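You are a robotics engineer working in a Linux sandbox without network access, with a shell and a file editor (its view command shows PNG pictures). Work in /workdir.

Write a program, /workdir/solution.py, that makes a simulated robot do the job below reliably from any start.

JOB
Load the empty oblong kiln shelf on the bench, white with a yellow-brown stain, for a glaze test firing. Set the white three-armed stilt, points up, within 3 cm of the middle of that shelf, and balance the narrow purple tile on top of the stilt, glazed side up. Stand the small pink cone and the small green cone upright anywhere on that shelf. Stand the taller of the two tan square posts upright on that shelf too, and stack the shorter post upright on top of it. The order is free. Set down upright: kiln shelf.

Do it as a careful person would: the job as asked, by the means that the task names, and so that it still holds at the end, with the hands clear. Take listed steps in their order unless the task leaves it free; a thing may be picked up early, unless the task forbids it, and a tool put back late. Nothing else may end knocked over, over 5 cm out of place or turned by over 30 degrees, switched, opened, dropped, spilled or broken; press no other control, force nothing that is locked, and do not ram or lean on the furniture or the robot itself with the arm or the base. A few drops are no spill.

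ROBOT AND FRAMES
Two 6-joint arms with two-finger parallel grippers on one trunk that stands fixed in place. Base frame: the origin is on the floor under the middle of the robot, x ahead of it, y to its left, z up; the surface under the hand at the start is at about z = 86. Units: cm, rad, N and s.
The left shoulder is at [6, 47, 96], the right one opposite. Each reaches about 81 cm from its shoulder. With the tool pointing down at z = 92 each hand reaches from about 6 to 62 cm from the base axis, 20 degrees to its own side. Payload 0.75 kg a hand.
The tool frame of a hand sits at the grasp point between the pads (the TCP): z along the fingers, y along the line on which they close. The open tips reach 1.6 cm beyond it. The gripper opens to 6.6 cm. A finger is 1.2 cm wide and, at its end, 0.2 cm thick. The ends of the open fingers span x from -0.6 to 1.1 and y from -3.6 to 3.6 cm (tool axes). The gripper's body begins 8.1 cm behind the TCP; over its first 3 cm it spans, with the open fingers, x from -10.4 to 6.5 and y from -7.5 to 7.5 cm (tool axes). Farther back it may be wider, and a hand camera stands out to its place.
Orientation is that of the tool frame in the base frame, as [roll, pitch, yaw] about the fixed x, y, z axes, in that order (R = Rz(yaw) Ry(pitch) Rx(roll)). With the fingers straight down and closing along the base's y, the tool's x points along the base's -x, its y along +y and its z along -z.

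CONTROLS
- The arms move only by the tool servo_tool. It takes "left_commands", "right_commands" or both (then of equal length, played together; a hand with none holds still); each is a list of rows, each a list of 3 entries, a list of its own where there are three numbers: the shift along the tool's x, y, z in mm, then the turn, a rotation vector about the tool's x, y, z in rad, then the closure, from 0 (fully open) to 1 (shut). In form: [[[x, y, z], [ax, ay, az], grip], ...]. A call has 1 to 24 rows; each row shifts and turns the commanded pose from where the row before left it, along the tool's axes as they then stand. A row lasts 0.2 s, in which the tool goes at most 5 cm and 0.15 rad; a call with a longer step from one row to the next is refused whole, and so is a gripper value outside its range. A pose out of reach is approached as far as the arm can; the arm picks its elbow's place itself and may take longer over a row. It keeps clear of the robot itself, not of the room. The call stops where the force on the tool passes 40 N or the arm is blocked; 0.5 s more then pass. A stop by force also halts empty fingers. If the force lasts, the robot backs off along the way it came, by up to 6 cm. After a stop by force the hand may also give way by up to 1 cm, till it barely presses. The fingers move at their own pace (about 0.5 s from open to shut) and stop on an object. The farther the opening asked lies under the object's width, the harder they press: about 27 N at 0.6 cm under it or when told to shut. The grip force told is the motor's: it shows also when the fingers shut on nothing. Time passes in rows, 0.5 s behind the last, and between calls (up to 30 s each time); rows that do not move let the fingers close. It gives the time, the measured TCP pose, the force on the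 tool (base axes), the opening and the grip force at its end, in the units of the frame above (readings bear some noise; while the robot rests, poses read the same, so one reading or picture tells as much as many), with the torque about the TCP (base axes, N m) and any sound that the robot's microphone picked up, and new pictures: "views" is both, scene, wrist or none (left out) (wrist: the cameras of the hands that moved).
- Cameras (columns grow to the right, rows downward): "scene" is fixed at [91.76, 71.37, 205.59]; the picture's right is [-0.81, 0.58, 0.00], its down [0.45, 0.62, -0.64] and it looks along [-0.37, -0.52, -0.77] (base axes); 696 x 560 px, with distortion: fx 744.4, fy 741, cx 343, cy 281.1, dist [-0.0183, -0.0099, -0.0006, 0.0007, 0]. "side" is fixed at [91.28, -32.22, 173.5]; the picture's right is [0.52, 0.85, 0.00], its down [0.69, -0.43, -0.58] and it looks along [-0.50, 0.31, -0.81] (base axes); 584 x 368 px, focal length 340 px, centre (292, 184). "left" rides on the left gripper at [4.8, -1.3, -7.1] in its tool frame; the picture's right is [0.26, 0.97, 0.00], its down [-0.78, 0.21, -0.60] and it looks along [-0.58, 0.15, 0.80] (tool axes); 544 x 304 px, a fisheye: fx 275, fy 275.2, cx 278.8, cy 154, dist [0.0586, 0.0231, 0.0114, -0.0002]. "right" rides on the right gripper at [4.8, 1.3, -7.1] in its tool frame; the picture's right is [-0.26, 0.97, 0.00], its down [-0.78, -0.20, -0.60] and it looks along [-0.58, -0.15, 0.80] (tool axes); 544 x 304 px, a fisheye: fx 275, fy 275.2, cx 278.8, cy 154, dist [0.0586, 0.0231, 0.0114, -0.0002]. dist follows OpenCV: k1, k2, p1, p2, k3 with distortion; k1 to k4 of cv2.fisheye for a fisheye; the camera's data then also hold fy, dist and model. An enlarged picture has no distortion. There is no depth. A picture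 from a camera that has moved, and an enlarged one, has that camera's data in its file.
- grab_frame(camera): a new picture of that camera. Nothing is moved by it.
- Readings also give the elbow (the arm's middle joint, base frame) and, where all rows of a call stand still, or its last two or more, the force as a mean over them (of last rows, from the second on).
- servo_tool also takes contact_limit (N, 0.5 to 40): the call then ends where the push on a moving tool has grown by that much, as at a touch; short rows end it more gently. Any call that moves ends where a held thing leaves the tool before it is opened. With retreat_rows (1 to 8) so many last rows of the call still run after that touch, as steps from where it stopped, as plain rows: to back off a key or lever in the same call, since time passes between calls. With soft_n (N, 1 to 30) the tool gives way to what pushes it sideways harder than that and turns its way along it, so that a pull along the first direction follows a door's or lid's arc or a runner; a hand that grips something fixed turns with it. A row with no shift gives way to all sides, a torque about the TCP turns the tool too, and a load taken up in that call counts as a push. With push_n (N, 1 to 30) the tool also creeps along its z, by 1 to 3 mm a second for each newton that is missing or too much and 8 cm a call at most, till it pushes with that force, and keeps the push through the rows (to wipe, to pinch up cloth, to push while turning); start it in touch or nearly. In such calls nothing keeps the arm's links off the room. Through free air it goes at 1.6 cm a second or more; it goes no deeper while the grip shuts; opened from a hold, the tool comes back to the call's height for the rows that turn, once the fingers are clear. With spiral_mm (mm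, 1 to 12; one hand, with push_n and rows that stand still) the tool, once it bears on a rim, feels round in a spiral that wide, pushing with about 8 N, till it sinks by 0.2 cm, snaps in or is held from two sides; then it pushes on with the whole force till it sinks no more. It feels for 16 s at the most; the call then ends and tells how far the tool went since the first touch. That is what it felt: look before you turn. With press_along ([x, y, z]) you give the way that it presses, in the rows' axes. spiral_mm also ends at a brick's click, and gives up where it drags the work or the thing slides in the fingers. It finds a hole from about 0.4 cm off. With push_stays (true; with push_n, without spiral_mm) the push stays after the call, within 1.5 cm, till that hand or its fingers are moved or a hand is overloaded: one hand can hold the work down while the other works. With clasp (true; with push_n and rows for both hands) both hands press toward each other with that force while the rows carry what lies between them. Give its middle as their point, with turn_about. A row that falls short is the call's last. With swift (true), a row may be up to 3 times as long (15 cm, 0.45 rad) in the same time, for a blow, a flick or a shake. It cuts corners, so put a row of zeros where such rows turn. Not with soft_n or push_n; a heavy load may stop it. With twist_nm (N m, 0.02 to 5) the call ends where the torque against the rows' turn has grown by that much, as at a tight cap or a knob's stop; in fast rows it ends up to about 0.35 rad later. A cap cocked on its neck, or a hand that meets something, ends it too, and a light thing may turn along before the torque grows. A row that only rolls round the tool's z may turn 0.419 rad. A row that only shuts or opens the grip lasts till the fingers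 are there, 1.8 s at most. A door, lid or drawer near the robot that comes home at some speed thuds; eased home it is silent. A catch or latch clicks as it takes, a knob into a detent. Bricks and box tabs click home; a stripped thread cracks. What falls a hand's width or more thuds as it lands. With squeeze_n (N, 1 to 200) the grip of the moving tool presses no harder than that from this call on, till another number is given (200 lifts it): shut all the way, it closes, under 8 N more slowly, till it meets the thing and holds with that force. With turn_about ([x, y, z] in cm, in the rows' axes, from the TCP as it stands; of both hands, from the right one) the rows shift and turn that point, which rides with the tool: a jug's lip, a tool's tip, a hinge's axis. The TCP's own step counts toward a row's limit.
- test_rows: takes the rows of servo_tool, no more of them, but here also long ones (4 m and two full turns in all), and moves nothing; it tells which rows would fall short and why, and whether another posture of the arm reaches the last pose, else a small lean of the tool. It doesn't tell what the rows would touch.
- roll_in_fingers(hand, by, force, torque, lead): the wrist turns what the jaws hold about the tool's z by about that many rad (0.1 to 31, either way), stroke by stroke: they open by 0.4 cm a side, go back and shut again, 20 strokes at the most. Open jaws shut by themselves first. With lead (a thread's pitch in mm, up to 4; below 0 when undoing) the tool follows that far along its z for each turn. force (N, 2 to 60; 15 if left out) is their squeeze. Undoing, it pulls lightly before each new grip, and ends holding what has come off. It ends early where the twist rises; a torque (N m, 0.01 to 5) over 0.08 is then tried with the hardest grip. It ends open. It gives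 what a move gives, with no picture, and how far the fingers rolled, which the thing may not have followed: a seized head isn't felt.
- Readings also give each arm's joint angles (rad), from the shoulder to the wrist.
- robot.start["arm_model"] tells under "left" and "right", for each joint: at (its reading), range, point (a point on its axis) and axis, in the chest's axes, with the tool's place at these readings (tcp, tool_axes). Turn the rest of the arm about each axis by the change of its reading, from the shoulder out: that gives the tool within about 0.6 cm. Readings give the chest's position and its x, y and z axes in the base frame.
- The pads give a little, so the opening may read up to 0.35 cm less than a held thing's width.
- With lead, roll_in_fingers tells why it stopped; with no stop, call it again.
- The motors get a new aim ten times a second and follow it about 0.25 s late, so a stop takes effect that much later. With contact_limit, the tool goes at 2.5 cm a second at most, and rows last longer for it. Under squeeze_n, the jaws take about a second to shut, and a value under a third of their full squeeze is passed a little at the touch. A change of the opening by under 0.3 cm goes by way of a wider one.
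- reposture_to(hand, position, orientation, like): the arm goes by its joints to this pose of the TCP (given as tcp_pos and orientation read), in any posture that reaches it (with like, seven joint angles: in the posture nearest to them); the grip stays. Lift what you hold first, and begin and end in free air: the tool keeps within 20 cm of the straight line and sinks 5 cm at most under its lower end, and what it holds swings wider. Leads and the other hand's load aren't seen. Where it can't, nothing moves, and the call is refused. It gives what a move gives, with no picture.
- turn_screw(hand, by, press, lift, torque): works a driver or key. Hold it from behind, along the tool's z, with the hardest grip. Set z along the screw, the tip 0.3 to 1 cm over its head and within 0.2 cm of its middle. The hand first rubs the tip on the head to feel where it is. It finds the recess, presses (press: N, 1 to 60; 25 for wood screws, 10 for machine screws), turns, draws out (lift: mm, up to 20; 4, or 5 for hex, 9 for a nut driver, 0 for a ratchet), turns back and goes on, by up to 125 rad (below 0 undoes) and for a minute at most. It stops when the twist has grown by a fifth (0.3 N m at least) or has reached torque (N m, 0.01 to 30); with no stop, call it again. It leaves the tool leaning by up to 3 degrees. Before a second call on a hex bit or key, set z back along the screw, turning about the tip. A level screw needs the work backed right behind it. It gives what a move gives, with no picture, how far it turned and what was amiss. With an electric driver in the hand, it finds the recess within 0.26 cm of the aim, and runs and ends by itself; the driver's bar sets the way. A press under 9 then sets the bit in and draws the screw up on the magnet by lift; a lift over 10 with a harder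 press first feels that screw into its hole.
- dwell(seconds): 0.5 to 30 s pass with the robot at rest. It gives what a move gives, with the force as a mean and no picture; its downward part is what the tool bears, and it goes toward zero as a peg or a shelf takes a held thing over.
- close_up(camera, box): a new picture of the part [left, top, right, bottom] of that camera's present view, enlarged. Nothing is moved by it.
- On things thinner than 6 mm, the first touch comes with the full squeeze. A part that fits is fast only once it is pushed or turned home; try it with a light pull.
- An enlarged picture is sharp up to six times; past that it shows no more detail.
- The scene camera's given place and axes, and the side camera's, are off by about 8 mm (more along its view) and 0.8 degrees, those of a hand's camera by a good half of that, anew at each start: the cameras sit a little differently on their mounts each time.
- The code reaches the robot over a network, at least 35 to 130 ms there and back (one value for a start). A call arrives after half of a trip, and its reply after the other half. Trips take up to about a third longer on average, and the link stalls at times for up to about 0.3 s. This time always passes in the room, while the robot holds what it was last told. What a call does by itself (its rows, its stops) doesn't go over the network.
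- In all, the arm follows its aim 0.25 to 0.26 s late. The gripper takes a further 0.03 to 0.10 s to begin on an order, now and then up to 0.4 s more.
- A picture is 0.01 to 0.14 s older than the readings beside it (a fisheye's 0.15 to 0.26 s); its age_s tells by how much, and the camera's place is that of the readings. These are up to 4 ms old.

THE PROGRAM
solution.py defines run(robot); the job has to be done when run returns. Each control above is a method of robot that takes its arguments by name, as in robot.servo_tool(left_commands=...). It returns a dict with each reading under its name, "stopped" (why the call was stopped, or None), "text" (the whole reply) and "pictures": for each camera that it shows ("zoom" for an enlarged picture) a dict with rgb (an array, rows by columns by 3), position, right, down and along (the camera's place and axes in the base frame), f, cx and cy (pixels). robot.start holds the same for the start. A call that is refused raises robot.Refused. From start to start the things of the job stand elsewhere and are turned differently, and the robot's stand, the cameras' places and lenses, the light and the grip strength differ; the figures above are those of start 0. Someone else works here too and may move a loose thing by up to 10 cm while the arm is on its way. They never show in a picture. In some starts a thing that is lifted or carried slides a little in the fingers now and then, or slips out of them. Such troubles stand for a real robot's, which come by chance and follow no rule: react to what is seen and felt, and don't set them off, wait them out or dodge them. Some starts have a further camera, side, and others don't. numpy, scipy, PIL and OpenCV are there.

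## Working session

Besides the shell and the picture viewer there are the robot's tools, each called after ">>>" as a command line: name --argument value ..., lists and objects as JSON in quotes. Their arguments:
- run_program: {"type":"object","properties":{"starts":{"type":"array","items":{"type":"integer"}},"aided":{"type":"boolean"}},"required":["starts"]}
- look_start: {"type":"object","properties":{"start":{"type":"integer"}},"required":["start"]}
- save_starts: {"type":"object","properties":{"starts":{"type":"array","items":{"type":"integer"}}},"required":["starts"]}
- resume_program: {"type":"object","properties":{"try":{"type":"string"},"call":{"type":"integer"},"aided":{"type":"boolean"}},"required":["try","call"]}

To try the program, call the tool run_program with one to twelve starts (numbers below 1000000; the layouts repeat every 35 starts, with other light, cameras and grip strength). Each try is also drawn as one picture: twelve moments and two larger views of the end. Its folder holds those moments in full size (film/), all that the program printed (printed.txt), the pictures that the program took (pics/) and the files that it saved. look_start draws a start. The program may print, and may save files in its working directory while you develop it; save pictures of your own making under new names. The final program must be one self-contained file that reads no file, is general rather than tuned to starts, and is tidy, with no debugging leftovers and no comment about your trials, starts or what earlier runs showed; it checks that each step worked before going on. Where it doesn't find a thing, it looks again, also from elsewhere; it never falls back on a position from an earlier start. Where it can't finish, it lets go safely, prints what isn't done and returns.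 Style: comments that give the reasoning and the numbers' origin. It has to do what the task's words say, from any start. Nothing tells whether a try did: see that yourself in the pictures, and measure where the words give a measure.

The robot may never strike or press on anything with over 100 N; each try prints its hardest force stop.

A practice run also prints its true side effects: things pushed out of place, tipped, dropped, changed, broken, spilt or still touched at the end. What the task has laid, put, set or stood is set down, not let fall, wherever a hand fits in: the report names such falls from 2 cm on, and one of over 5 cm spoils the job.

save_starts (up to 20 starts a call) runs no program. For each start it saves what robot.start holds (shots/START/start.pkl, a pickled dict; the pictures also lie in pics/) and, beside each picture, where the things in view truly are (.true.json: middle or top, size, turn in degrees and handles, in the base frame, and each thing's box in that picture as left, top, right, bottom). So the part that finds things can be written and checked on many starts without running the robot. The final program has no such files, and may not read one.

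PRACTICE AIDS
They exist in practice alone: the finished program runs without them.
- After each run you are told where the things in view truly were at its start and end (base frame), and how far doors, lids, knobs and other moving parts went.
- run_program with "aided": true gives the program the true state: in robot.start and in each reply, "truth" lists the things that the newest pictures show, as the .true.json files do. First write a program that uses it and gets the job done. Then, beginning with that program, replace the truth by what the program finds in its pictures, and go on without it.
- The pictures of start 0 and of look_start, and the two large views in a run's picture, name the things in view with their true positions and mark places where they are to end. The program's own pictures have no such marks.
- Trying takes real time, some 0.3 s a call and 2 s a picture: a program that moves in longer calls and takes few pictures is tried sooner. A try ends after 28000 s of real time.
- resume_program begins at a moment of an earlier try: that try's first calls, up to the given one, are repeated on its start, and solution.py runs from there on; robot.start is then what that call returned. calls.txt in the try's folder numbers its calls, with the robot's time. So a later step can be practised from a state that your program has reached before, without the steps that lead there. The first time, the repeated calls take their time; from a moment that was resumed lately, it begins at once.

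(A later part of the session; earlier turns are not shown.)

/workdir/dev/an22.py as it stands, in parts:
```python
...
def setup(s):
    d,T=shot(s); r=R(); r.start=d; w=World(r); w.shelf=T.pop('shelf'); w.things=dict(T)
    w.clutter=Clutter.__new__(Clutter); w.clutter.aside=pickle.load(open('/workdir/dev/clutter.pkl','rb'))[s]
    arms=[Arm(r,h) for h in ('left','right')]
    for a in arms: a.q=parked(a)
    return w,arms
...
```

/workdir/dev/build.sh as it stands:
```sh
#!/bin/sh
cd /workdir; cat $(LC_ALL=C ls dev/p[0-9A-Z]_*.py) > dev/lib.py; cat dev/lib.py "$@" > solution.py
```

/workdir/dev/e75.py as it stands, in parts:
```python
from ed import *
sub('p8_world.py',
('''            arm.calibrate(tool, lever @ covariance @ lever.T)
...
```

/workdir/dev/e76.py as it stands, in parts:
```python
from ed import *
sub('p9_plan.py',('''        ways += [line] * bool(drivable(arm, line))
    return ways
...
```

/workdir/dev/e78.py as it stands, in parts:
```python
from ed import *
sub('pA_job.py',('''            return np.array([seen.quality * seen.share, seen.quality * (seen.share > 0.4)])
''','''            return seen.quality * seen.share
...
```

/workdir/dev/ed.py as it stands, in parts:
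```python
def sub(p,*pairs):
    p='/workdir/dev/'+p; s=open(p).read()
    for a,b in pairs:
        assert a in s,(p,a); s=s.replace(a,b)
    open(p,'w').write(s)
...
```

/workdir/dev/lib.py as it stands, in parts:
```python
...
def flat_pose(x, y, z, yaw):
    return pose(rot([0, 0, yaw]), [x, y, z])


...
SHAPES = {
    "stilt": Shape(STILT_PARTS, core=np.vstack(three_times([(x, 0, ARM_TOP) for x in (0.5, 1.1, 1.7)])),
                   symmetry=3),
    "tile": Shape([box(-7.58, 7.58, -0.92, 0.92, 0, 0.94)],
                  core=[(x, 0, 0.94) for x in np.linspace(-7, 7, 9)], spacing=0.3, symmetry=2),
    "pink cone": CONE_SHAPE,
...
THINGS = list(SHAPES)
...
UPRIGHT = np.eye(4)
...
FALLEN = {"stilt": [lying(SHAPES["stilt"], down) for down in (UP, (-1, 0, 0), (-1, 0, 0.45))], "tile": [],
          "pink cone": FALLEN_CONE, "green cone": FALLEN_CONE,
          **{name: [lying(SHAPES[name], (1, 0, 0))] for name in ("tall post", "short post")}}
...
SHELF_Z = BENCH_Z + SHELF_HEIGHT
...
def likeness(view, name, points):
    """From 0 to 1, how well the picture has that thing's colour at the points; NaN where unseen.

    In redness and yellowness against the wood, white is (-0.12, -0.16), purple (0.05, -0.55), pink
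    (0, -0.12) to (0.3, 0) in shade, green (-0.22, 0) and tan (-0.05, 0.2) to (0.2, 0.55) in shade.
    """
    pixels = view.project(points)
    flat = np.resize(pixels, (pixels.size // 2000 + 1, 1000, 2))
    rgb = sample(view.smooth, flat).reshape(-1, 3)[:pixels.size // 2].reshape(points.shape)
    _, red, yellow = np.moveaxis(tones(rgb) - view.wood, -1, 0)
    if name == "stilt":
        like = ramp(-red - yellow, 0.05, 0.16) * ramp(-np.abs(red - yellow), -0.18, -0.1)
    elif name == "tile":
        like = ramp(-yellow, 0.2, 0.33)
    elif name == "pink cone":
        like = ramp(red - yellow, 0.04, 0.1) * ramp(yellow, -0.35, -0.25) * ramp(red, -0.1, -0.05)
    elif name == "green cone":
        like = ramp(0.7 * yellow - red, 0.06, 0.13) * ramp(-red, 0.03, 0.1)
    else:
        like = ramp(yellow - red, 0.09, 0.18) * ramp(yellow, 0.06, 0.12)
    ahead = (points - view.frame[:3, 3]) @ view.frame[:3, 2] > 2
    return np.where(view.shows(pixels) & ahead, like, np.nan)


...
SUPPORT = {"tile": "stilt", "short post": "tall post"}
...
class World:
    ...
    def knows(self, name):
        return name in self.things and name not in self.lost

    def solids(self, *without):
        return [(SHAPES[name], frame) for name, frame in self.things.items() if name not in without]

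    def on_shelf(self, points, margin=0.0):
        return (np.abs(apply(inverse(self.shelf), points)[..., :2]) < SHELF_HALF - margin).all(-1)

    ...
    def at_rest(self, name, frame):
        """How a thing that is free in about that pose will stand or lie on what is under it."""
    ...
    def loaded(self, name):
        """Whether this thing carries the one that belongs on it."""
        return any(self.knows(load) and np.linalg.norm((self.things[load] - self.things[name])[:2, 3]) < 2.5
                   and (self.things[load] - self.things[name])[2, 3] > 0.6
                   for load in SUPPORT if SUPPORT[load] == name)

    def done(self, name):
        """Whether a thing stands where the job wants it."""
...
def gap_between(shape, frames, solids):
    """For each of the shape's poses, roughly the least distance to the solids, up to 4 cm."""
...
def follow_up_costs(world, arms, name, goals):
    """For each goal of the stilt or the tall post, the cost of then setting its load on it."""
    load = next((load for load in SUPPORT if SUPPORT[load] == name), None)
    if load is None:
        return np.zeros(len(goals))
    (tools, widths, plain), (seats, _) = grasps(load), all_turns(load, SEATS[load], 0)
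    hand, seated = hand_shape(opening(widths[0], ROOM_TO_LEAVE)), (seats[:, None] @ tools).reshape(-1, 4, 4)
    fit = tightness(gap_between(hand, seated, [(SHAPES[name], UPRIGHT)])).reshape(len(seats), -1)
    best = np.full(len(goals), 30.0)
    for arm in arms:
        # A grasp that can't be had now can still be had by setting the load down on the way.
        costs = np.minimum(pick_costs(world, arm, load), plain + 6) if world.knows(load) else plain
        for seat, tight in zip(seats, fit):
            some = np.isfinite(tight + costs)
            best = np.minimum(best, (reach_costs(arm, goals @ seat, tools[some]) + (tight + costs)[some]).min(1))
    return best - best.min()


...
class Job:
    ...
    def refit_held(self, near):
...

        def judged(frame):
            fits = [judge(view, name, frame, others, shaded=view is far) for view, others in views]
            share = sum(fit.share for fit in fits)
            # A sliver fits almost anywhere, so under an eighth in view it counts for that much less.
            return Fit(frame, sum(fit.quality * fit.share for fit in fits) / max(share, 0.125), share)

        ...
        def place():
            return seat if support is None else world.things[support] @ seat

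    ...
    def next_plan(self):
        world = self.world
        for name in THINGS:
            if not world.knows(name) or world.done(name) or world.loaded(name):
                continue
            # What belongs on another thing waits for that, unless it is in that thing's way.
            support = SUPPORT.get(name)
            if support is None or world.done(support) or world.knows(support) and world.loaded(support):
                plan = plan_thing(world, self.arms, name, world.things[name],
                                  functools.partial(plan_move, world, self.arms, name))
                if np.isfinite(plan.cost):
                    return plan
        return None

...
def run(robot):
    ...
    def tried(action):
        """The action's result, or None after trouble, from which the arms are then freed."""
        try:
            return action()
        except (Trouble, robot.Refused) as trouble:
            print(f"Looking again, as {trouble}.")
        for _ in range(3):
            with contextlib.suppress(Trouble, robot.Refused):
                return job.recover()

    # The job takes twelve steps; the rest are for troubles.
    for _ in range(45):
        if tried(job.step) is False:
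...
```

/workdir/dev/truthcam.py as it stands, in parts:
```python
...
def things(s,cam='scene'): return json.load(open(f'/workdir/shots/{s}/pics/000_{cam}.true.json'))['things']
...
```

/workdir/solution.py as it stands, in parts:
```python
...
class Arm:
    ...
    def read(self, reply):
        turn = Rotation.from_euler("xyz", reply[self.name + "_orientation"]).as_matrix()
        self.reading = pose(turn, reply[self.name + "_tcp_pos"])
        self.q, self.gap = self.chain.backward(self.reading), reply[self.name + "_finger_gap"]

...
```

```bash
cd /workdir/dev; cat p3_shelf.py p4_map.py
```

```text
# ---------------------------------------------------------------------------
# Finding the shelf
# ---------------------------------------------------------------------------

def plane_grid(x0, x1, y0, y1, z, step):
    """Points of a level plane; rows run along y and columns along x."""
    x, y = np.meshgrid(np.arange(x0, x1, step), np.arange(y0, y1, step))
    return np.stack([x, y, np.full_like(x, z)], -1)


def tones(rgb):
    """Brightness, redness and yellowness as log ratios, which light and exposure only shift."""
    red, green, blue = np.moveaxis(np.log(rgb + 8), -1, 0)
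    return np.stack([(red + green + blue) / 3, red - green, green - blue], -1)


def wood_tone(view):
    """The bench's tone in this picture: the median over the strip in front of the shelves."""
    pixels = view.project(plane_grid(26, 50, -60, 60, BENCH_Z, 0.7))
    values = tones(sample(view.rgb, pixels)[view.shows(pixels)])
    return np.median(values[values[:, 0] > np.percentile(values[:, 0], 75) - 0.7], 0)


def find_shelf(view):
    """The pose of the oblong white patch that is as large as the shelf's coat, or None."""
    step = 0.5
    grid = plane_grid(25, 105, -75, 75, SHELF_Z, step)
    pixels = view.project(grid)
    tone = tones(sample(view.rgb, pixels)) - wood_tone(view)
    # Against the wood, the coat is brighter by about 0.28, less red by 0.10, less yellow by 0.14.
    known = view.shows(pixels) & (tone[..., 0] > -0.8)
    white = known & (tone[..., 0] > 0.08) & (tone[..., 1] < -0.04) & (tone[..., 2] < -0.055)
    votes = np.where(white, 1, np.where(known, -0.5, 0)).astype(np.float32)
    span = np.arange(-29, 29.1, step)
    offsets = np.stack(np.meshgrid(span, span), -1)
    best = (-np.inf,)
    for yaw in np.arange(0, 180, 3) * DEG:
        outside = (np.abs(offsets @ rot([0, 0, yaw])[:2, :2]) - COAT_HALF).max(-1)
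        # White inside and none in a band round it, which rules out the larger cream shelf.
        stencil = np.where(outside < 0, 1, np.where(outside < 2.5, -1.5, 0)).astype(np.float32)
        score = cv2.filter2D(votes, -1, stencil, borderType=cv2.BORDER_CONSTANT)
        at = np.unravel_index(score.argmax(), score.shape)
        best = max(best, (score[at] / (stencil > 0).sum(), *grid[at][:2], yaw))
    return flat_pose(best[1], best[2], BENCH_Z, best[3]) if best[0] > 0.45 else None


def fit_shelf(view, frame, others=(), level=False):
    """Fits the coat's border. Gives the shelf's pose and the share of the border that fits.

    With `level`, the camera's height and tilt are set too: the oblong's known size fixes them far
    better than the 0.8 cm and 0.8 degrees to which they are given.
    """
    shape, given, scale = SHAPES["shelf"], view.frame, view.pixels_per_cm(frame[:3, 3])
    spread = [5, 5, 0.2] + ([1.2, 0.02, 0.02] if level else [1e-5] * 3)

    def poses(x):
        # The camera turns about the shelf, so that levelling leaves the shelf where it is.
        pivot = pose(np.eye(3), frame[:3, 3])
        return (nudged(frame, np.array([x[0], x[1], 0, 0, 0, x[2]])),
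                nudged(pivot, np.array([0, 0, x[3], x[4], x[5], 0])) @ inverse(pivot) @ given)

    # Before it is levelled, the camera may show the oblong 4 cm too long or too short.
    x = np.zeros(6)
    for reach in (4.0, 3.0) * level + (2.0, 1.0, 0.4, 0.25):
        matches = edge_matches(view, shape, poses(x)[0], max(reach * scale, 3), others, whiteness=True)
        found = strong(matches, 0.04)
        if len(found[0]) < 20:
            view.frame = given
            return frame, 0.0
        x, _ = robust_fit(lambda p: edge_misses(view, found, *poses(p)), x, spread,
                          max(0.15 * reach * scale, 0.4))
        view.frame = poses(x)[1]
    close = np.abs(edge_misses(view, found, poses(x)[0])) < max(0.15 * scale, 1.0)
    return poses(x)[0], close.sum() / len(matches[0])


# ---------------------------------------------------------------------------
# Where a hand's camera truly is: its picture is matched with a map of the bench's scratches and
# the shelf's stains, drawn from the scene camera
# ---------------------------------------------------------------------------

MAP_STEP = 0.1      # cm a cell: about the width of a scratch


def relief(view, points, usable):
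    """The fine markings at the points of a plane, evened in contrast, and where they are known."""
    pixels = view.project(points)
    known = view.shows(pixels, usable) & ((points - view.frame[:3, 3]) @ view.frame[:3, 2] > 2)
    # Scratches and stains stand out most in blue.
    level = np.log(0.3 * view.rgb[..., 1] + 0.7 * view.rgb[..., 2] + 15)
    cell = np.linalg.norm(np.gradient(pixels, axis=0), axis=-1)
    values = np.where(cell > 1.7, sample(blur(level, 1.0), pixels), sample(level, pixels))
    weight = known.astype(np.float32)

    def mean(image, sigma):
        return blur(image * weight, sigma) / (blur(weight, sigma) + 1e-4)

    fine = mean(values, 0.8) - mean(values, 4.0)
    return fine / np.sqrt(mean(fine ** 2, 8.0) + 0.006 ** 2) * weight, known


class PlaneMap:
    """The markings of one level surface, in that surface's own frame."""

    def __init__(self, view, frame, extent, z, usable):
        self.points = plane_grid(*extent, z, MAP_STEP).astype(np.float32)
        self.marks, self.known = relief(view, apply(frame, self.points), usable)

    def matches(self, view, frame, usable, reach, half=16):
        """Patches that the view and the map share, sought within `reach` cm.

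        Gives their places in the base frame, their pixels, and for each two weighted directions in
        the plane: a patch with one straight scratch tells nothing along it.
        """
        eye = apply(inverse(frame), view.frame[:3, 3])
        height = eye[2] - self.points[0, 0, 2]
        # Beyond three and a half times the camera's height the plane is seen too flat.
        limit = min(3.5 * height, 42)
        rough = self.points[::10, ::10]
        near = view.shows(view.project(apply(frame, rough)), usable) & self.known[::10, ::10]
        near &= np.linalg.norm(rough - eye, axis=-1) < limit
        if near.sum() < 8:
            return []
        rows, columns = np.nonzero(near)
        top, left = max(10 * rows.min() - 10, 0), max(10 * columns.min() - 10, 0)
        points = self.points[top:10 * rows.max() + 10, left:10 * columns.max() + 10]
        marks, known = relief(view, apply(frame, points), usable)
        known &= np.linalg.norm(points - eye, axis=-1) < limit
        share = cv2.blur(known.astype(np.float32), (2 * half + 1,) * 2, borderType=cv2.BORDER_CONSTANT)
        margin = int(reach / MAP_STEP) + 1
        padded = np.pad(self.marks, margin)
        stride = int(np.clip(np.sqrt(known.sum() / 220), 0.6 * half, 2 * half))
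        found = []
        for row in range(half, marks.shape[0] - half, stride):
            for column in range(half, marks.shape[1] - half, stride):
                if share[row, column] < 0.8:
                    continue
                patch = marks[row - half:row + half + 1, column - half:column + half + 1]
                r, c, size = top + row - half, left + column - half, 2 * (half + margin) + 1
                window = padded[r:r + size, c:c + size]
                if patch.std() < 0.5 or window.std() < 0.3:
                    continue
                score = cv2.matchTemplate(window, patch, cv2.TM_CCOEFF_NORMED)
                _, peak, _, (x, y) = cv2.minMaxLoc(score)
                if peak < 0.45 or not (0 < x < 2 * margin and 0 < y < 2 * margin):
                    continue
                s = score[y - 1:y + 2, x - 1:x + 2]
                cross = (s[0, 2] + s[2, 0] - s[0, 0] - s[2, 2]) / 4
                bend = np.array([[2 * peak - s[1, 0] - s[1, 2], cross], [cross, 2 * peak - s[0, 1] - s[2, 1]]])
                fine = np.linalg.solve(bend + 0.01 * np.eye(2), [s[1, 2] - s[1, 0], s[2, 1] - s[0, 1]]) / 2
                sharpness, axes = np.linalg.eigh(bend)
                place = points[row, column] + np.r_[np.array([x, y]) - margin + fine.clip(-1, 1), 0] * MAP_STEP
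                found.append((apply(frame, place), view.project(apply(frame, points[row, column])),
                              np.sqrt((sharpness / 0.15).clip(0.02, 1))[:, None] * axes.T @ frame[:2, :2].T))
        return found


def bare_wood(view):
    """Pixels whose surroundings have the wood's tone; other things' tops lie off its plane."""
    small = cv2.resize(view.rgb, None, fx=0.25, fy=0.25, interpolation=cv2.INTER_AREA)
    light, red, yellow = np.moveaxis(tones(cv2.medianBlur(small, 5)) - wood_tone(view), -1, 0)
    # The wood's grain and shadows change redness and yellowness in step. The cream shelf is less red.
    tint = red - 0.6 * yellow
    wood = (light > -0.7) & (light < 0.3) & (tint + red > -0.075) & (tint > -0.06) & (tint < 0.12)
    return cv2.resize(grow(wood, -1).astype(np.uint8), tuple(view.size), interpolation=cv2.INTER_NEAREST) > 0


class Clutter:
    """All else on the bench, as one solid: it may lie wherever a patch 5 cm wide is not seen to be clear.

    One camera can't tell its height; 3.3 cm covers the other shelf with its tiles, and a sponge.
    """
    GRID = plane_grid(20, 100, -80, 80, BENCH_Z + 1, 0.5)
    middle, radius, skin = np.zeros(3), np.inf, np.zeros((1, 3))

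    def __init__(self, clear):
        self.aside = 0.5 * cv2.distanceTransform(grow(grow(clear, 5), -5).astype(np.uint8), cv2.DIST_L2, 5)

    def distance(self, points):
        cells = np.round((points - self.GRID[0, 0])[..., 1::-1] / 0.5).astype(int)
        cells = cells.clip(0, np.array(self.aside.shape) - 1)
        return np.maximum(self.aside[cells[..., 0], cells[..., 1]], points[..., 2] - BENCH_Z - 3.3)


def patch_misses(view, found, camera):
    """How far, in cm on their plane, the patches' pixels point beside their places."""
    places, pixels, weights = found
    rays = np.c_[(pixels - view.centre) / view.focal, np.ones(len(pixels))] @ camera[:3, :3].T
    hits = camera[:3, 3] + rays * (places[:, 2:] - camera[2, 3]) / np.minimum(rays[:, 2:], -0.02)
    return np.einsum("nij,nj->ni", weights, (hits - places)[:, :2])


def consensus(view, found, spread):
    """The camera step that most patches agree on, by trying the steps that random triples ask for."""
    base = patch_misses(view, found, view.frame)
    slopes = np.stack([(patch_misses(view, found, nudged(view.frame, 1e-3 * e)) - base) / 1e-3
                       for e in np.eye(6)], -1)
    picks = np.random.default_rng(0).integers(len(base), size=(600, 3))
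    a, b = slopes[picks].reshape(-1, 6, 6) / 0.1, base[picks].reshape(-1, 6, 1) / 0.1
    steps = -np.linalg.solve(a.transpose(0, 2, 1) @ a + np.diag(spread ** -2.0), a.transpose(0, 2, 1) @ b)[..., 0]
    misses = np.linalg.norm(base + np.einsum("nij,kj->kni", slopes, steps), axis=-1)
    best = (np.exp(-(misses / 0.25) ** 2).sum(1) - 0.3 * ((steps / spread) ** 2).sum(1)).argmax()
    return steps[best], misses[best] < 0.35


def locate_camera(view, surfaces, shelf, others, spread):
    """Moves the view's frame to where the maps and the shelf's border put it.

    `surfaces` lists (map, frame, usable pixels). Gives the covariance of the result, or None with
    the frame unchanged if too few patches agree.
    """
    given, spread = view.frame, np.asarray(spread, float)
    height = max(given[2, 3] - BENCH_Z, 8)
    first = min(2 * (spread[0] + 1.5 * height * spread[3]), 5.0)
    for reach in ([first] if first > 1 else []) + [1.0, 0.4]:
        found = [match for plane, frame, usable in surfaces
                 for match in plane.matches(view, frame, usable(view), reach)]
        if len(found) < 6:
            view.frame = given
            return None
        found = tuple(np.array(part) for part in zip(*found))
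        if reach > 0.5:
            step, agree = consensus(view, found, spread if reach > 1 else spread / 2)
            view.frame = nudged(view.frame, step)
            found = tuple(part[agree] for part in found)
        border = strong(edge_matches(view, SHAPES["shelf"], shelf, {1.0: 10, 0.4: 4}.get(reach, 0), others,
                                     whiteness=True), 0.12) if reach <= 1 else None

        def residuals(x):
            camera = nudged(given, x)
            misses = patch_misses(view, found, camera).ravel() / 0.04
            return misses if border is None else np.r_[misses, edge_misses(view, border, shelf, camera) / 0.8]

        x, covariance = robust_fit(residuals, difference(view.frame, given), spread, 1.0 if reach < 0.5 else 2.5)
        view.frame = nudged(given, x)
    close = np.linalg.norm(patch_misses(view, found, view.frame), axis=1) < 0.1
    if close.sum() < 8 or close.mean() < 0.5:
        view.frame = given
        return None
    return covariance
```

```bash
cd /workdir/dev; cat > an69.py <<'E'
# fuzz: odd states of the bench, whole symbolic job; looks for crashes and dead ends
from an22 import *
import lib, traceback
for seed in range(int(sys.argv[1]),int(sys.argv[2])):
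    s=seed%35; w,arms=setup(s); rng=np.random.default_rng(seed); job=Job.__new__(Job); job.world=w; job.arms=arms; odd=[]
    for name in rng.choice(THINGS,2,replace=False):
        for k in range(60):
            rest=UPRIGHT if not FALLEN[name] or rng.random()<0.7 else FALLEN[name][rng.integers(len(FALLEN[name]))]
            xy=rng.normal(0,2.5,2) if not odd else rng.uniform(-1,1,2)*[22,10]
            f=w.shelf@flat_pose(*xy,2.2,rng.uniform(0,7))@rest
            if gap_between(SHAPES[name],f[None],w.solids(name))[0]>0.3: w.things[name]=f; odd.append('%s%s(%.0f,%.0f)'%(name,'' if rest is UPRIGHT else '*',*xy)); break
    out=[]; t=time.time()
    try:
        for n in range(14):
            p=job.next_plan()
            if p is None: break
            w.things[p.name]=w.at_rest(p.name,p.goal); out.append(p.name[:2]+('' if w.done(p.name) else '>'))
        print(seed,odd,' '.join(out),'OK' if all(map(w.done,THINGS)) else 'LEFT '+str([n for n in THINGS if not w.done(n)]),'%.0fs'%(time.time()-t),flush=True)
    except Exception as e:
        print(seed,odd,' '.join(out),'CRASH',repr(e)[:80],traceback.extract_tb(e.__traceback__)[-2].name,traceback.extract_tb(e.__traceback__)[-1].name,flush=True)
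E
(OMP_NUM_THREADS=1 timeout 500 python an69.py 0 25 > o1.txt 2>&1 &  OMP_NUM_THREADS=1 timeout 500 python an69.py 25 50 > o2.txt 2>&1; wait); cat o1.txt o2.txt | sed "s/np.str_//g" | cut -c1-200
```

```text
0 ['tall post(0,-1)', 'green cone(10,1)']  CRASH ValueError('zero-size array to reduction operation minimum which has no identity follow_up_costs _amin
1 ['pink cone(-3,2)', 'green cone*(-7,6)']  CRASH ValueError('zero-size array to reduction operation minimum which has no identity follow_up_costs _amin
2 ['tile(-1,-6)', 'tall post*(-14,-9)']  CRASH ValueError('zero-size array to reduction operation minimum which has no identity follow_up_costs _amin
3 ['stilt*(-1,-1)', 'tall post(-15,5)'] st> st ti pi gr sh OK 6s
4 ['green cone*(2,-4)', 'short post*(-14,7)']  CRASH ValueError('zero-size array to reduction operation minimum which has no identity follow_up_costs _amin
5 ['tall post(1,3)', 'green cone(-20,-9)']  CRASH ValueError('zero-size array to reduction operation minimum which has no identity follow_up_costs _amin
6 ['pink cone(-0,3)', 'green cone(-17,-9)']  CRASH ValueError('zero-size array to reduction operation minimum which has no identity follow_up_costs _amin
7 ['tall post*(-2,-1)', 'green cone(14,6)']  CRASH ValueError('zero-size array to reduction operation minimum which has no identity follow_up_costs _amin
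8 ['tile(-3,-1)', 'green cone(-11,-5)']  CRASH ValueError('zero-size array to reduction operation minimum which has no identity follow_up_costs _amin
9 ['pink cone(2,3)', 'short post*(18,-9)']  CRASH ValueError('zero-size array to reduction operation minimum which has no identity follow_up_costs _amin
10 ['short post*(1,-1)', 'green cone(15,-1)']  CRASH ValueError('zero-size array to reduction operation minimum which has no identity follow_up_costs _amin
11 ['stilt(-1,-1)', 'short post(-16,9)'] ti pi gr ta sh OK 4s
12 ['green cone(2,4)', 'tile(7,-8)']  CRASH ValueError('zero-size array to reduction operation minimum which has no identity follow_up_costs _amin
13 ['tall post*(0,3)', 'short post(-22,8)']  CRASH ValueError('zero-size array to reduction operation minimum which has no identity follow_up_costs _amin
14 ['stilt*(-7,-1)', 'tall post*(10,-1)'] st> st ti pi gr ta sh OK 3s
15 ['tall post(-2,1)', 'short post*(15,1)']  CRASH ValueError('zero-size array to reduction operation minimum which has no identity follow_up_costs _amin
16 ['pink cone(3,5)', 'green cone*(16,-9)']  CRASH ValueError('zero-size array to reduction operation minimum which has no identity follow_up_costs _amin
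17 ['short post(-3,-5)', 'green cone(5,5)']  CRASH ValueError('zero-size array to reduction operation minimum which has no identity follow_up_costs _amin
18 ['pink cone(-3,5)', 'tall post(3,-0)']  CRASH ValueError('zero-size array to reduction operation minimum which has no identity follow_up_costs _amin
19 ['short post(-2,2)', 'pink cone*(2,-4)']  CRASH ValueError('zero-size array to reduction operation minimum which has no identity follow_up_costs _amin
20 ['tile(3,1)', 'tall post(-18,10)']  CRASH ValueError('zero-size array to reduction operation minimum which has no identity follow_up_costs _amin
21 ['tall post*(4,-0)', 'tile(22,-6)']  CRASH ValueError('zero-size array to reduction operation minimum which has no identity follow_up_costs _amin
22 ['green cone(-2,4)', 'pink cone*(15,-9)']  CRASH ValueError('zero-size array to reduction operation minimum which has no identity follow_up_costs _amin
23 ['tall post(-6,1)', 'stilt(-12,4)'] st ti pi gr sh> sh OK 6s
24 ['tile(-3,-0)', 'short post(16,-8)']  CRASH ValueError('zero-size array to reduction operation minimum which has no identity follow_up_costs _amin
25 ['pink cone(-6,0)', 'stilt*(13,-8)'] gr ta sh LEFT ['stilt', 'tile'] 8s
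26 ['tall post(4,3)', 'pink cone(-15,1)']  CRASH ValueError('zero-size array to reduction operation minimum which has no identity follow_up_costs _amin
27 ['tall post(-3,2)', 'stilt(-13,-4)']  CRASH ValueError('zero-size array to reduction operation minimum which has no identity follow_up_costs _amin
28 ['short post*(-1,1)', 'green cone*(20,1)']  CRASH ValueError('zero-size array to reduction operation minimum which has no identity follow_up_costs _amin
29 ['tall post(-0,0)', 'stilt(-5,-10)']  CRASH ValueError('zero-size array to reduction operation minimum which has no identity follow_up_costs _amin
30 ['stilt(-1,-1)', 'tile(-8,-8)'] ti pi gr ta sh OK 5s
31 ['short post(-2,2)', 'pink cone(-14,10)']  CRASH ValueError('zero-size array to reduction operation minimum which has no identity follow_up_costs _amin
32 ['tall post(2,-2)', 'stilt*(8,7)'] pi gr sh LEFT ['stilt', 'tile'] 6s
33 ['pink cone*(0,-4)', 'tall post(-20,-8)']  CRASH ValueError('zero-size array to reduction operation minimum which has no identity follow_up_costs _amin
34 ['short post(1,2)', 'stilt*(18,0)'] st> CRASH ValueError('zero-size array to reduction operation minimum which has no identity follow_up_costs _amin
35 ['stilt*(2,4)', 'pink cone(18,6)'] st> st> st ti gr ta sh OK 11s
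36 ['short post*(-1,3)', 'tile(-16,-3)']  CRASH ValueError('zero-size array to reduction operation minimum which has no identity follow_up_costs _amin
37 ['stilt(2,2)', 'tall post*(-19,-6)'] st ti pi gr ta> ta sh OK 5s
38 ['pink cone*(0,1)', 'tile(15,-0)']  CRASH ValueError('zero-size array to reduction operation minimum which has no identity follow_up_costs _amin
39 ['green cone(-2,-3)', 'tall post(-12,9)']  CRASH ValueError('zero-size array to reduction operation minimum which has no identity follow_up_costs _amin
40 ['tall post*(2,-3)', 'pink cone(-7,2)']  CRASH ValueError('zero-size array to reduction operation minimum which has no identity follow_up_costs _amin
41 ['green cone(1,-3)', 'short post*(16,-3)']  CRASH ValueError('zero-size array to reduction operation minimum which has no identity follow_up_costs _amin
42 ['stilt*(2,-5)', 'tall post*(13,-7)'] st> st ti pi gr LEFT ['tall post', 'short post'] 3s
43 ['green cone(-2,-5)', 'pink cone*(-10,-2)'] st ti pi> pi ta sh OK 7s
44 ['green cone(3,2)', 'stilt(-7,4)']  CRASH ValueError('zero-size array to reduction operation minimum which has no identity follow_up_costs _amin
45 ['tall post*(2,-0)', 'green cone(15,4)']  CRASH ValueError('zero-size array to reduction operation minimum which has no identity follow_up_costs _amin
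46 ['short post(2,-3)', 'pink cone(12,0)']  CRASH ValueError('zero-size array to reduction operation minimum which has no identity follow_up_costs _amin
47 ['stilt(-5,-4)', 'tall post(16,0)'] st ti pi gr sh OK 1s
48 ['pink cone(4,0)', 'stilt(1,5)']  CRASH ValueError('zero-size array to reduction operation minimum which has no identity follow_up_costs _amin
49 ['stilt(-4,0)', 'pink cone*(22,0)'] st ti pi> pi> pi gr ta sh OK 3s
```

```bash
cd /workdir/dev; cat > e79.py <<'E'
from ed import *
sub('p9_plan.py',('''    return best - best.min()
''','''    return best - best.min(initial=30.0)
'''))
sub('p8_world.py',('''        if name == "stilt":
            # The middle of its outline is 0.6 cm off its hub, and that too must be within the 3 cm.
            return np.linalg.norm((place - self.shelf[:3, 3])[:2]) < 2.2
        return self.on_shelf(place, 2.2) and abs(place[2] - SHELF_Z) < 0.5
''','''        aside = np.linalg.norm((place - self.shelf[:3, 3])[:2])
        if name == "stilt":
            # The middle of its outline is 0.6 cm off its hub, and that too must be within the 3 cm.
            return aside < 2.2
        # The others may stand anywhere on the shelf but where the 15 cm long tile has yet to go.
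        return self.on_shelf(place, 2.2) and abs(place[2] - SHELF_Z) < 0.5 and (aside > 10 or self.done("tile"))
'''))
sub('pA_job.py',('''            # What belongs on another thing waits for that, unless it is in that thing's way.
            support = SUPPORT.get(name)
            if support is None or world.done(support) or world.knows(support) and world.loaded(support):
''','''            # What belongs on another thing waits for that, but not on the shelf, where it may be in the way.
            if name not in SUPPORT or world.done(SUPPORT[name]) or world.on_shelf(world.things[name][:3, 3]):
'''),('''        def judged(frame):
''','''        def judged(frame):
            # From afar the thing shows in the hand's shade, where even green looks brown.
'''),('''        """The action's result, or None after trouble, from which the arms are then freed."""
        try:
            return action()
        except (Trouble, robot.Refused) as trouble:
            print(f"Looking again, as {trouble}.")
        for _ in range(3):
            with contextlib.suppress(Trouble, robot.Refused):
''','''        """The action's result, or None after trouble, from which the arms are then freed.

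        A refused call or a fit that breaks down is trouble too, and no reason to stop with a thing in the hand.
        """
        try:
            return action()
        except Exception as trouble:
            print(f"Looking again, as {trouble}.")
        for _ in range(3):
            with contextlib.suppress(Exception):
'''))
E
python e79.py; cd ..; sh dev/build.sh dev/dbg.py; awk 'length>120' dev/lib.py; cd dev; (OMP_NUM_THREADS=1 timeout 560 python an69.py 0 35 > o1.txt 2>&1 &  OMP_NUM_THREADS=1 timeout 560 python an69.py 35 70 > o2.txt 2>&1; wait); cat o1.txt o2.txt | sed "s/np.str_//g" | cut -c1-200
```

```text
0 ['tall post(0,-1)', 'green cone(10,1)'] pi ta st ti sh OK 4s
1 ['pink cone(-3,2)', 'green cone*(-7,6)'] pi st ti gr> gr> gr ta sh OK 5s
2 ['tile(-1,-6)', 'tall post*(-14,-9)'] pi gr ta> ta sh LEFT ['stilt', 'tile'] 3s
3 ['stilt*(-1,-1)', 'tall post(-15,5)'] st> st ti pi gr sh OK 5s
4 ['green cone*(2,-4)', 'short post*(-14,7)'] pi gr> st ti gr ta sh OK 2s
5 ['tall post(1,3)', 'green cone(-20,-9)'] pi ta st ti sh OK 2s
6 ['pink cone(-0,3)', 'green cone(-17,-9)'] ta sh LEFT ['stilt', 'tile', 'pink cone'] 4s
7 ['tall post*(-2,-1)', 'green cone(14,6)'] pi LEFT ['stilt', 'tile', 'tall post', 'short post'] 1s
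8 ['tile(-3,-1)', 'green cone(-11,-5)'] ti> st ti pi ta sh OK 4s
9 ['pink cone(2,3)', 'short post*(18,-9)'] gr ta LEFT ['stilt', 'tile', 'pink cone', 'short post'] 1s
10 ['short post*(1,-1)', 'green cone(15,-1)'] pi ta sh st ti OK 2s
11 ['stilt(-1,-1)', 'short post(-16,9)'] ti pi gr ta sh OK 4s
12 ['green cone(2,4)', 'tile(7,-8)'] pi gr st ta sh LEFT ['tile'] 4s
13 ['tall post*(0,3)', 'short post(-22,8)'] pi gr> gr ta st ti sh> sh OK 7s
14 ['stilt*(-7,-1)', 'tall post*(10,-1)'] st> st ti pi gr ta sh OK 3s
15 ['tall post(-2,1)', 'short post*(15,1)'] pi gr ta st ti LEFT ['short post'] 1s
16 ['pink cone(3,5)', 'green cone*(16,-9)'] ta sh LEFT ['stilt', 'tile', 'pink cone', 'green cone'] 3s
17 ['short post(-3,-5)', 'green cone(5,5)'] pi gr st ti ta sh OK 9s
18 ['pink cone(-3,5)', 'tall post(3,-0)'] pi gr ta st ti sh OK 3s
19 ['short post(-2,2)', 'pink cone*(2,-4)'] pi> pi gr ta sh st ti OK 2s
20 ['tile(3,1)', 'tall post(-18,10)'] pi gr sh LEFT ['stilt', 'tile'] 1s
21 ['tall post*(4,-0)', 'tile(22,-6)'] pi gr ta st sh LEFT ['tile'] 3s
22 ['green cone(-2,4)', 'pink cone*(15,-9)'] pi> pi gr st ti ta sh OK 2s
23 ['tall post(-6,1)', 'stilt(-12,4)'] st ti pi gr sh> sh OK 5s
24 ['tile(-3,-0)', 'short post(16,-8)'] ti> st ti pi gr ta LEFT ['short post'] 1s
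25 ['pink cone(-6,0)', 'stilt*(13,-8)'] pi gr ta sh LEFT ['stilt', 'tile'] 9s
26 ['tall post(4,3)', 'pink cone(-15,1)'] gr ta st ti sh OK 3s
27 ['tall post(-3,2)', 'stilt(-13,-4)'] pi gr ta st ti sh OK 2s
28 ['short post*(-1,1)', 'green cone*(20,1)'] pi gr> gr ta LEFT ['stilt', 'tile', 'short post'] 2s
29 ['tall post(-0,0)', 'stilt(-5,-10)'] pi gr LEFT ['stilt', 'tile', 'tall post', 'short post'] 1s
30 ['stilt(-1,-1)', 'tile(-8,-8)'] ti pi gr ta sh OK 5s
31 ['short post(-2,2)', 'pink cone(-14,10)'] gr ta sh st ti OK 1s
32 ['tall post(2,-2)', 'stilt*(8,7)'] pi gr ta sh LEFT ['stilt', 'tile'] 10s
33 ['pink cone*(0,-4)', 'tall post(-20,-8)'] pi> st ti pi gr sh OK 6s
34 ['short post(1,2)', 'stilt*(18,0)'] st> pi gr ta sh st ti OK 3s
35 ['stilt*(2,4)', 'pink cone(18,6)'] st> st> st ti gr ta sh OK 13s
36 ['short post*(-1,3)', 'tile(-16,-3)'] ti> pi gr ta sh st ti OK 2s
37 ['stilt(2,2)', 'tall post*(-19,-6)'] st ti pi gr ta> ta sh OK 5s
38 ['pink cone*(0,1)', 'tile(15,-0)'] gr ta sh LEFT ['stilt', 'tile', 'pink cone'] 4s
39 ['green cone(-2,-3)', 'tall post(-12,9)'] pi gr st ti sh OK 5s
40 ['tall post*(2,-3)', 'pink cone(-7,2)'] pi gr LEFT ['stilt', 'tile', 'tall post', 'short post'] 1s
41 ['green cone(1,-3)', 'short post*(16,-3)'] pi gr st ti ta LEFT ['short post'] 6s
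42 ['stilt*(2,-5)', 'tall post*(13,-7)'] st> st ti pi gr LEFT ['tall post', 'short post'] 3s
43 ['green cone(-2,-5)', 'pink cone*(-10,-2)'] st ti pi> pi ta sh OK 7s
44 ['green cone(3,2)', 'stilt(-7,4)'] pi ta sh LEFT ['stilt', 'tile', 'green cone'] 3s
45 ['tall post*(2,-0)', 'green cone(15,4)'] pi LEFT ['stilt', 'tile', 'tall post', 'short post'] 1s
46 ['short post(2,-3)', 'pink cone(12,0)'] gr ta LEFT ['stilt', 'tile', 'short post'] 1s
47 ['stilt(-5,-4)', 'tall post(16,0)'] st ti pi gr sh OK 1s
48 ['pink cone(4,0)', 'stilt(1,5)'] pi st ti gr ta sh OK 3s
49 ['stilt(-4,0)', 'pink cone*(22,0)'] st ti pi> pi> pi gr ta sh OK 3s
50 ['green cone(-3,4)', 'tall post(2,-2)'] pi LEFT ['stilt', 'tile', 'green cone', 'tall post', 'short post'] 1s
51 ['tile(0,3)', 'short post(13,5)'] pi gr ta LEFT ['stilt', 'tile', 'short post'] 1s
52 ['green cone(-0,1)', 'tall post(-21,-5)'] pi gr st ti sh OK 4s
53 ['green cone(-2,-3)', 'stilt*(8,10)'] pi gr ta sh LEFT ['stilt', 'tile'] 7s
54 ['short post(4,-1)', 'tile(7,-7)'] ti> pi gr ta sh st ti OK 2s
55 ['tall post(4,-3)', 'short post*(20,-9)'] pi gr ta st ti LEFT ['short post'] 1s
56 ['tall post*(2,1)', 'tile(-11,-9)'] ti> pi gr ta st ti sh OK 4s
57 ['stilt*(3,0)', 'tall post(10,-4)'] st> st ti pi gr sh OK 3s
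58 ['pink cone(-3,-2)', 'tile(19,1)'] pi st gr ta sh> sh LEFT ['tile'] 2s
59 ['green cone(-0,-2)', 'short post(21,-8)'] pi gr st ti ta sh> sh OK 5s
60 ['tile(2,-3)', 'stilt(21,10)'] ti> st ti pi gr ta sh OK 2s
61 ['pink cone(-3,3)', 'short post*(20,-6)'] pi st ti gr ta sh> sh OK 4s
62 ['pink cone*(-1,-2)', 'green cone(16,7)'] pi> st ti pi ta sh> sh OK 3s
63 ['pink cone(-0,3)', 'green cone(-9,-2)'] pi st ti ta sh OK 2s
64 ['pink cone(2,3)', 'short post*(6,-7)'] pi st ti> ti gr ta LEFT ['short post'] 3s
65 ['stilt(7,3)', 'short post(-20,-7)'] st ti pi gr ta sh OK 4s
66 ['short post(-3,-3)', 'tall post(-2,8)'] pi gr sh> st ti LEFT ['short post'] 1s
67 ['green cone(-1,4)', 'pink cone(-6,-8)'] gr st ti ta sh OK 3s
68 ['pink cone(0,3)', 'short post(11,9)'] gr ta sh> sh LEFT ['stilt', 'tile', 'pink cone'] 5s
69 ['stilt*(-2,-4)', 'green cone(-3,-10)'] st> st ti pi ta sh OK 4s
```

```bash
cd /workdir; sh dev/build.sh; cp dev/p*.py keep/; awk 'length>120' solution.py; wc -l solution.py; grep -n -i "truth\|open(\|pickle\|trial\|start [0-9]\|debug\|TODO" solution.py; python -c "
import ast,sys
src=open('solution.py').read(); t=ast.parse(src)
names=[n.id for n in ast.walk(t) if isinstance(n,ast.Name) and isinstance(n.ctx,ast.Load)]+[n.attr for n in ast.walk(t) if isinstance(n,ast.Attribute)]
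defs=[n.name for n in ast.walk(t) if isinstance(n,(ast.FunctionDef,ast.ClassDef))]+[x.id for n in t.body if isinstance(n,ast.Assign) for tt in n.targets for x in ast.walk(tt) if isinstance(x,ast.Name)]
print('unused:',[d for d in defs if d not in names])"; md5sum solution.py
```

```text
2312 solution.py
unused: ['__init__', '__init__', '__init__', '__init__', '__init__', '__init__', '__init__', '__init__']
0cdb153343d3ead03e5351b9acb1d78e  solution.py
```

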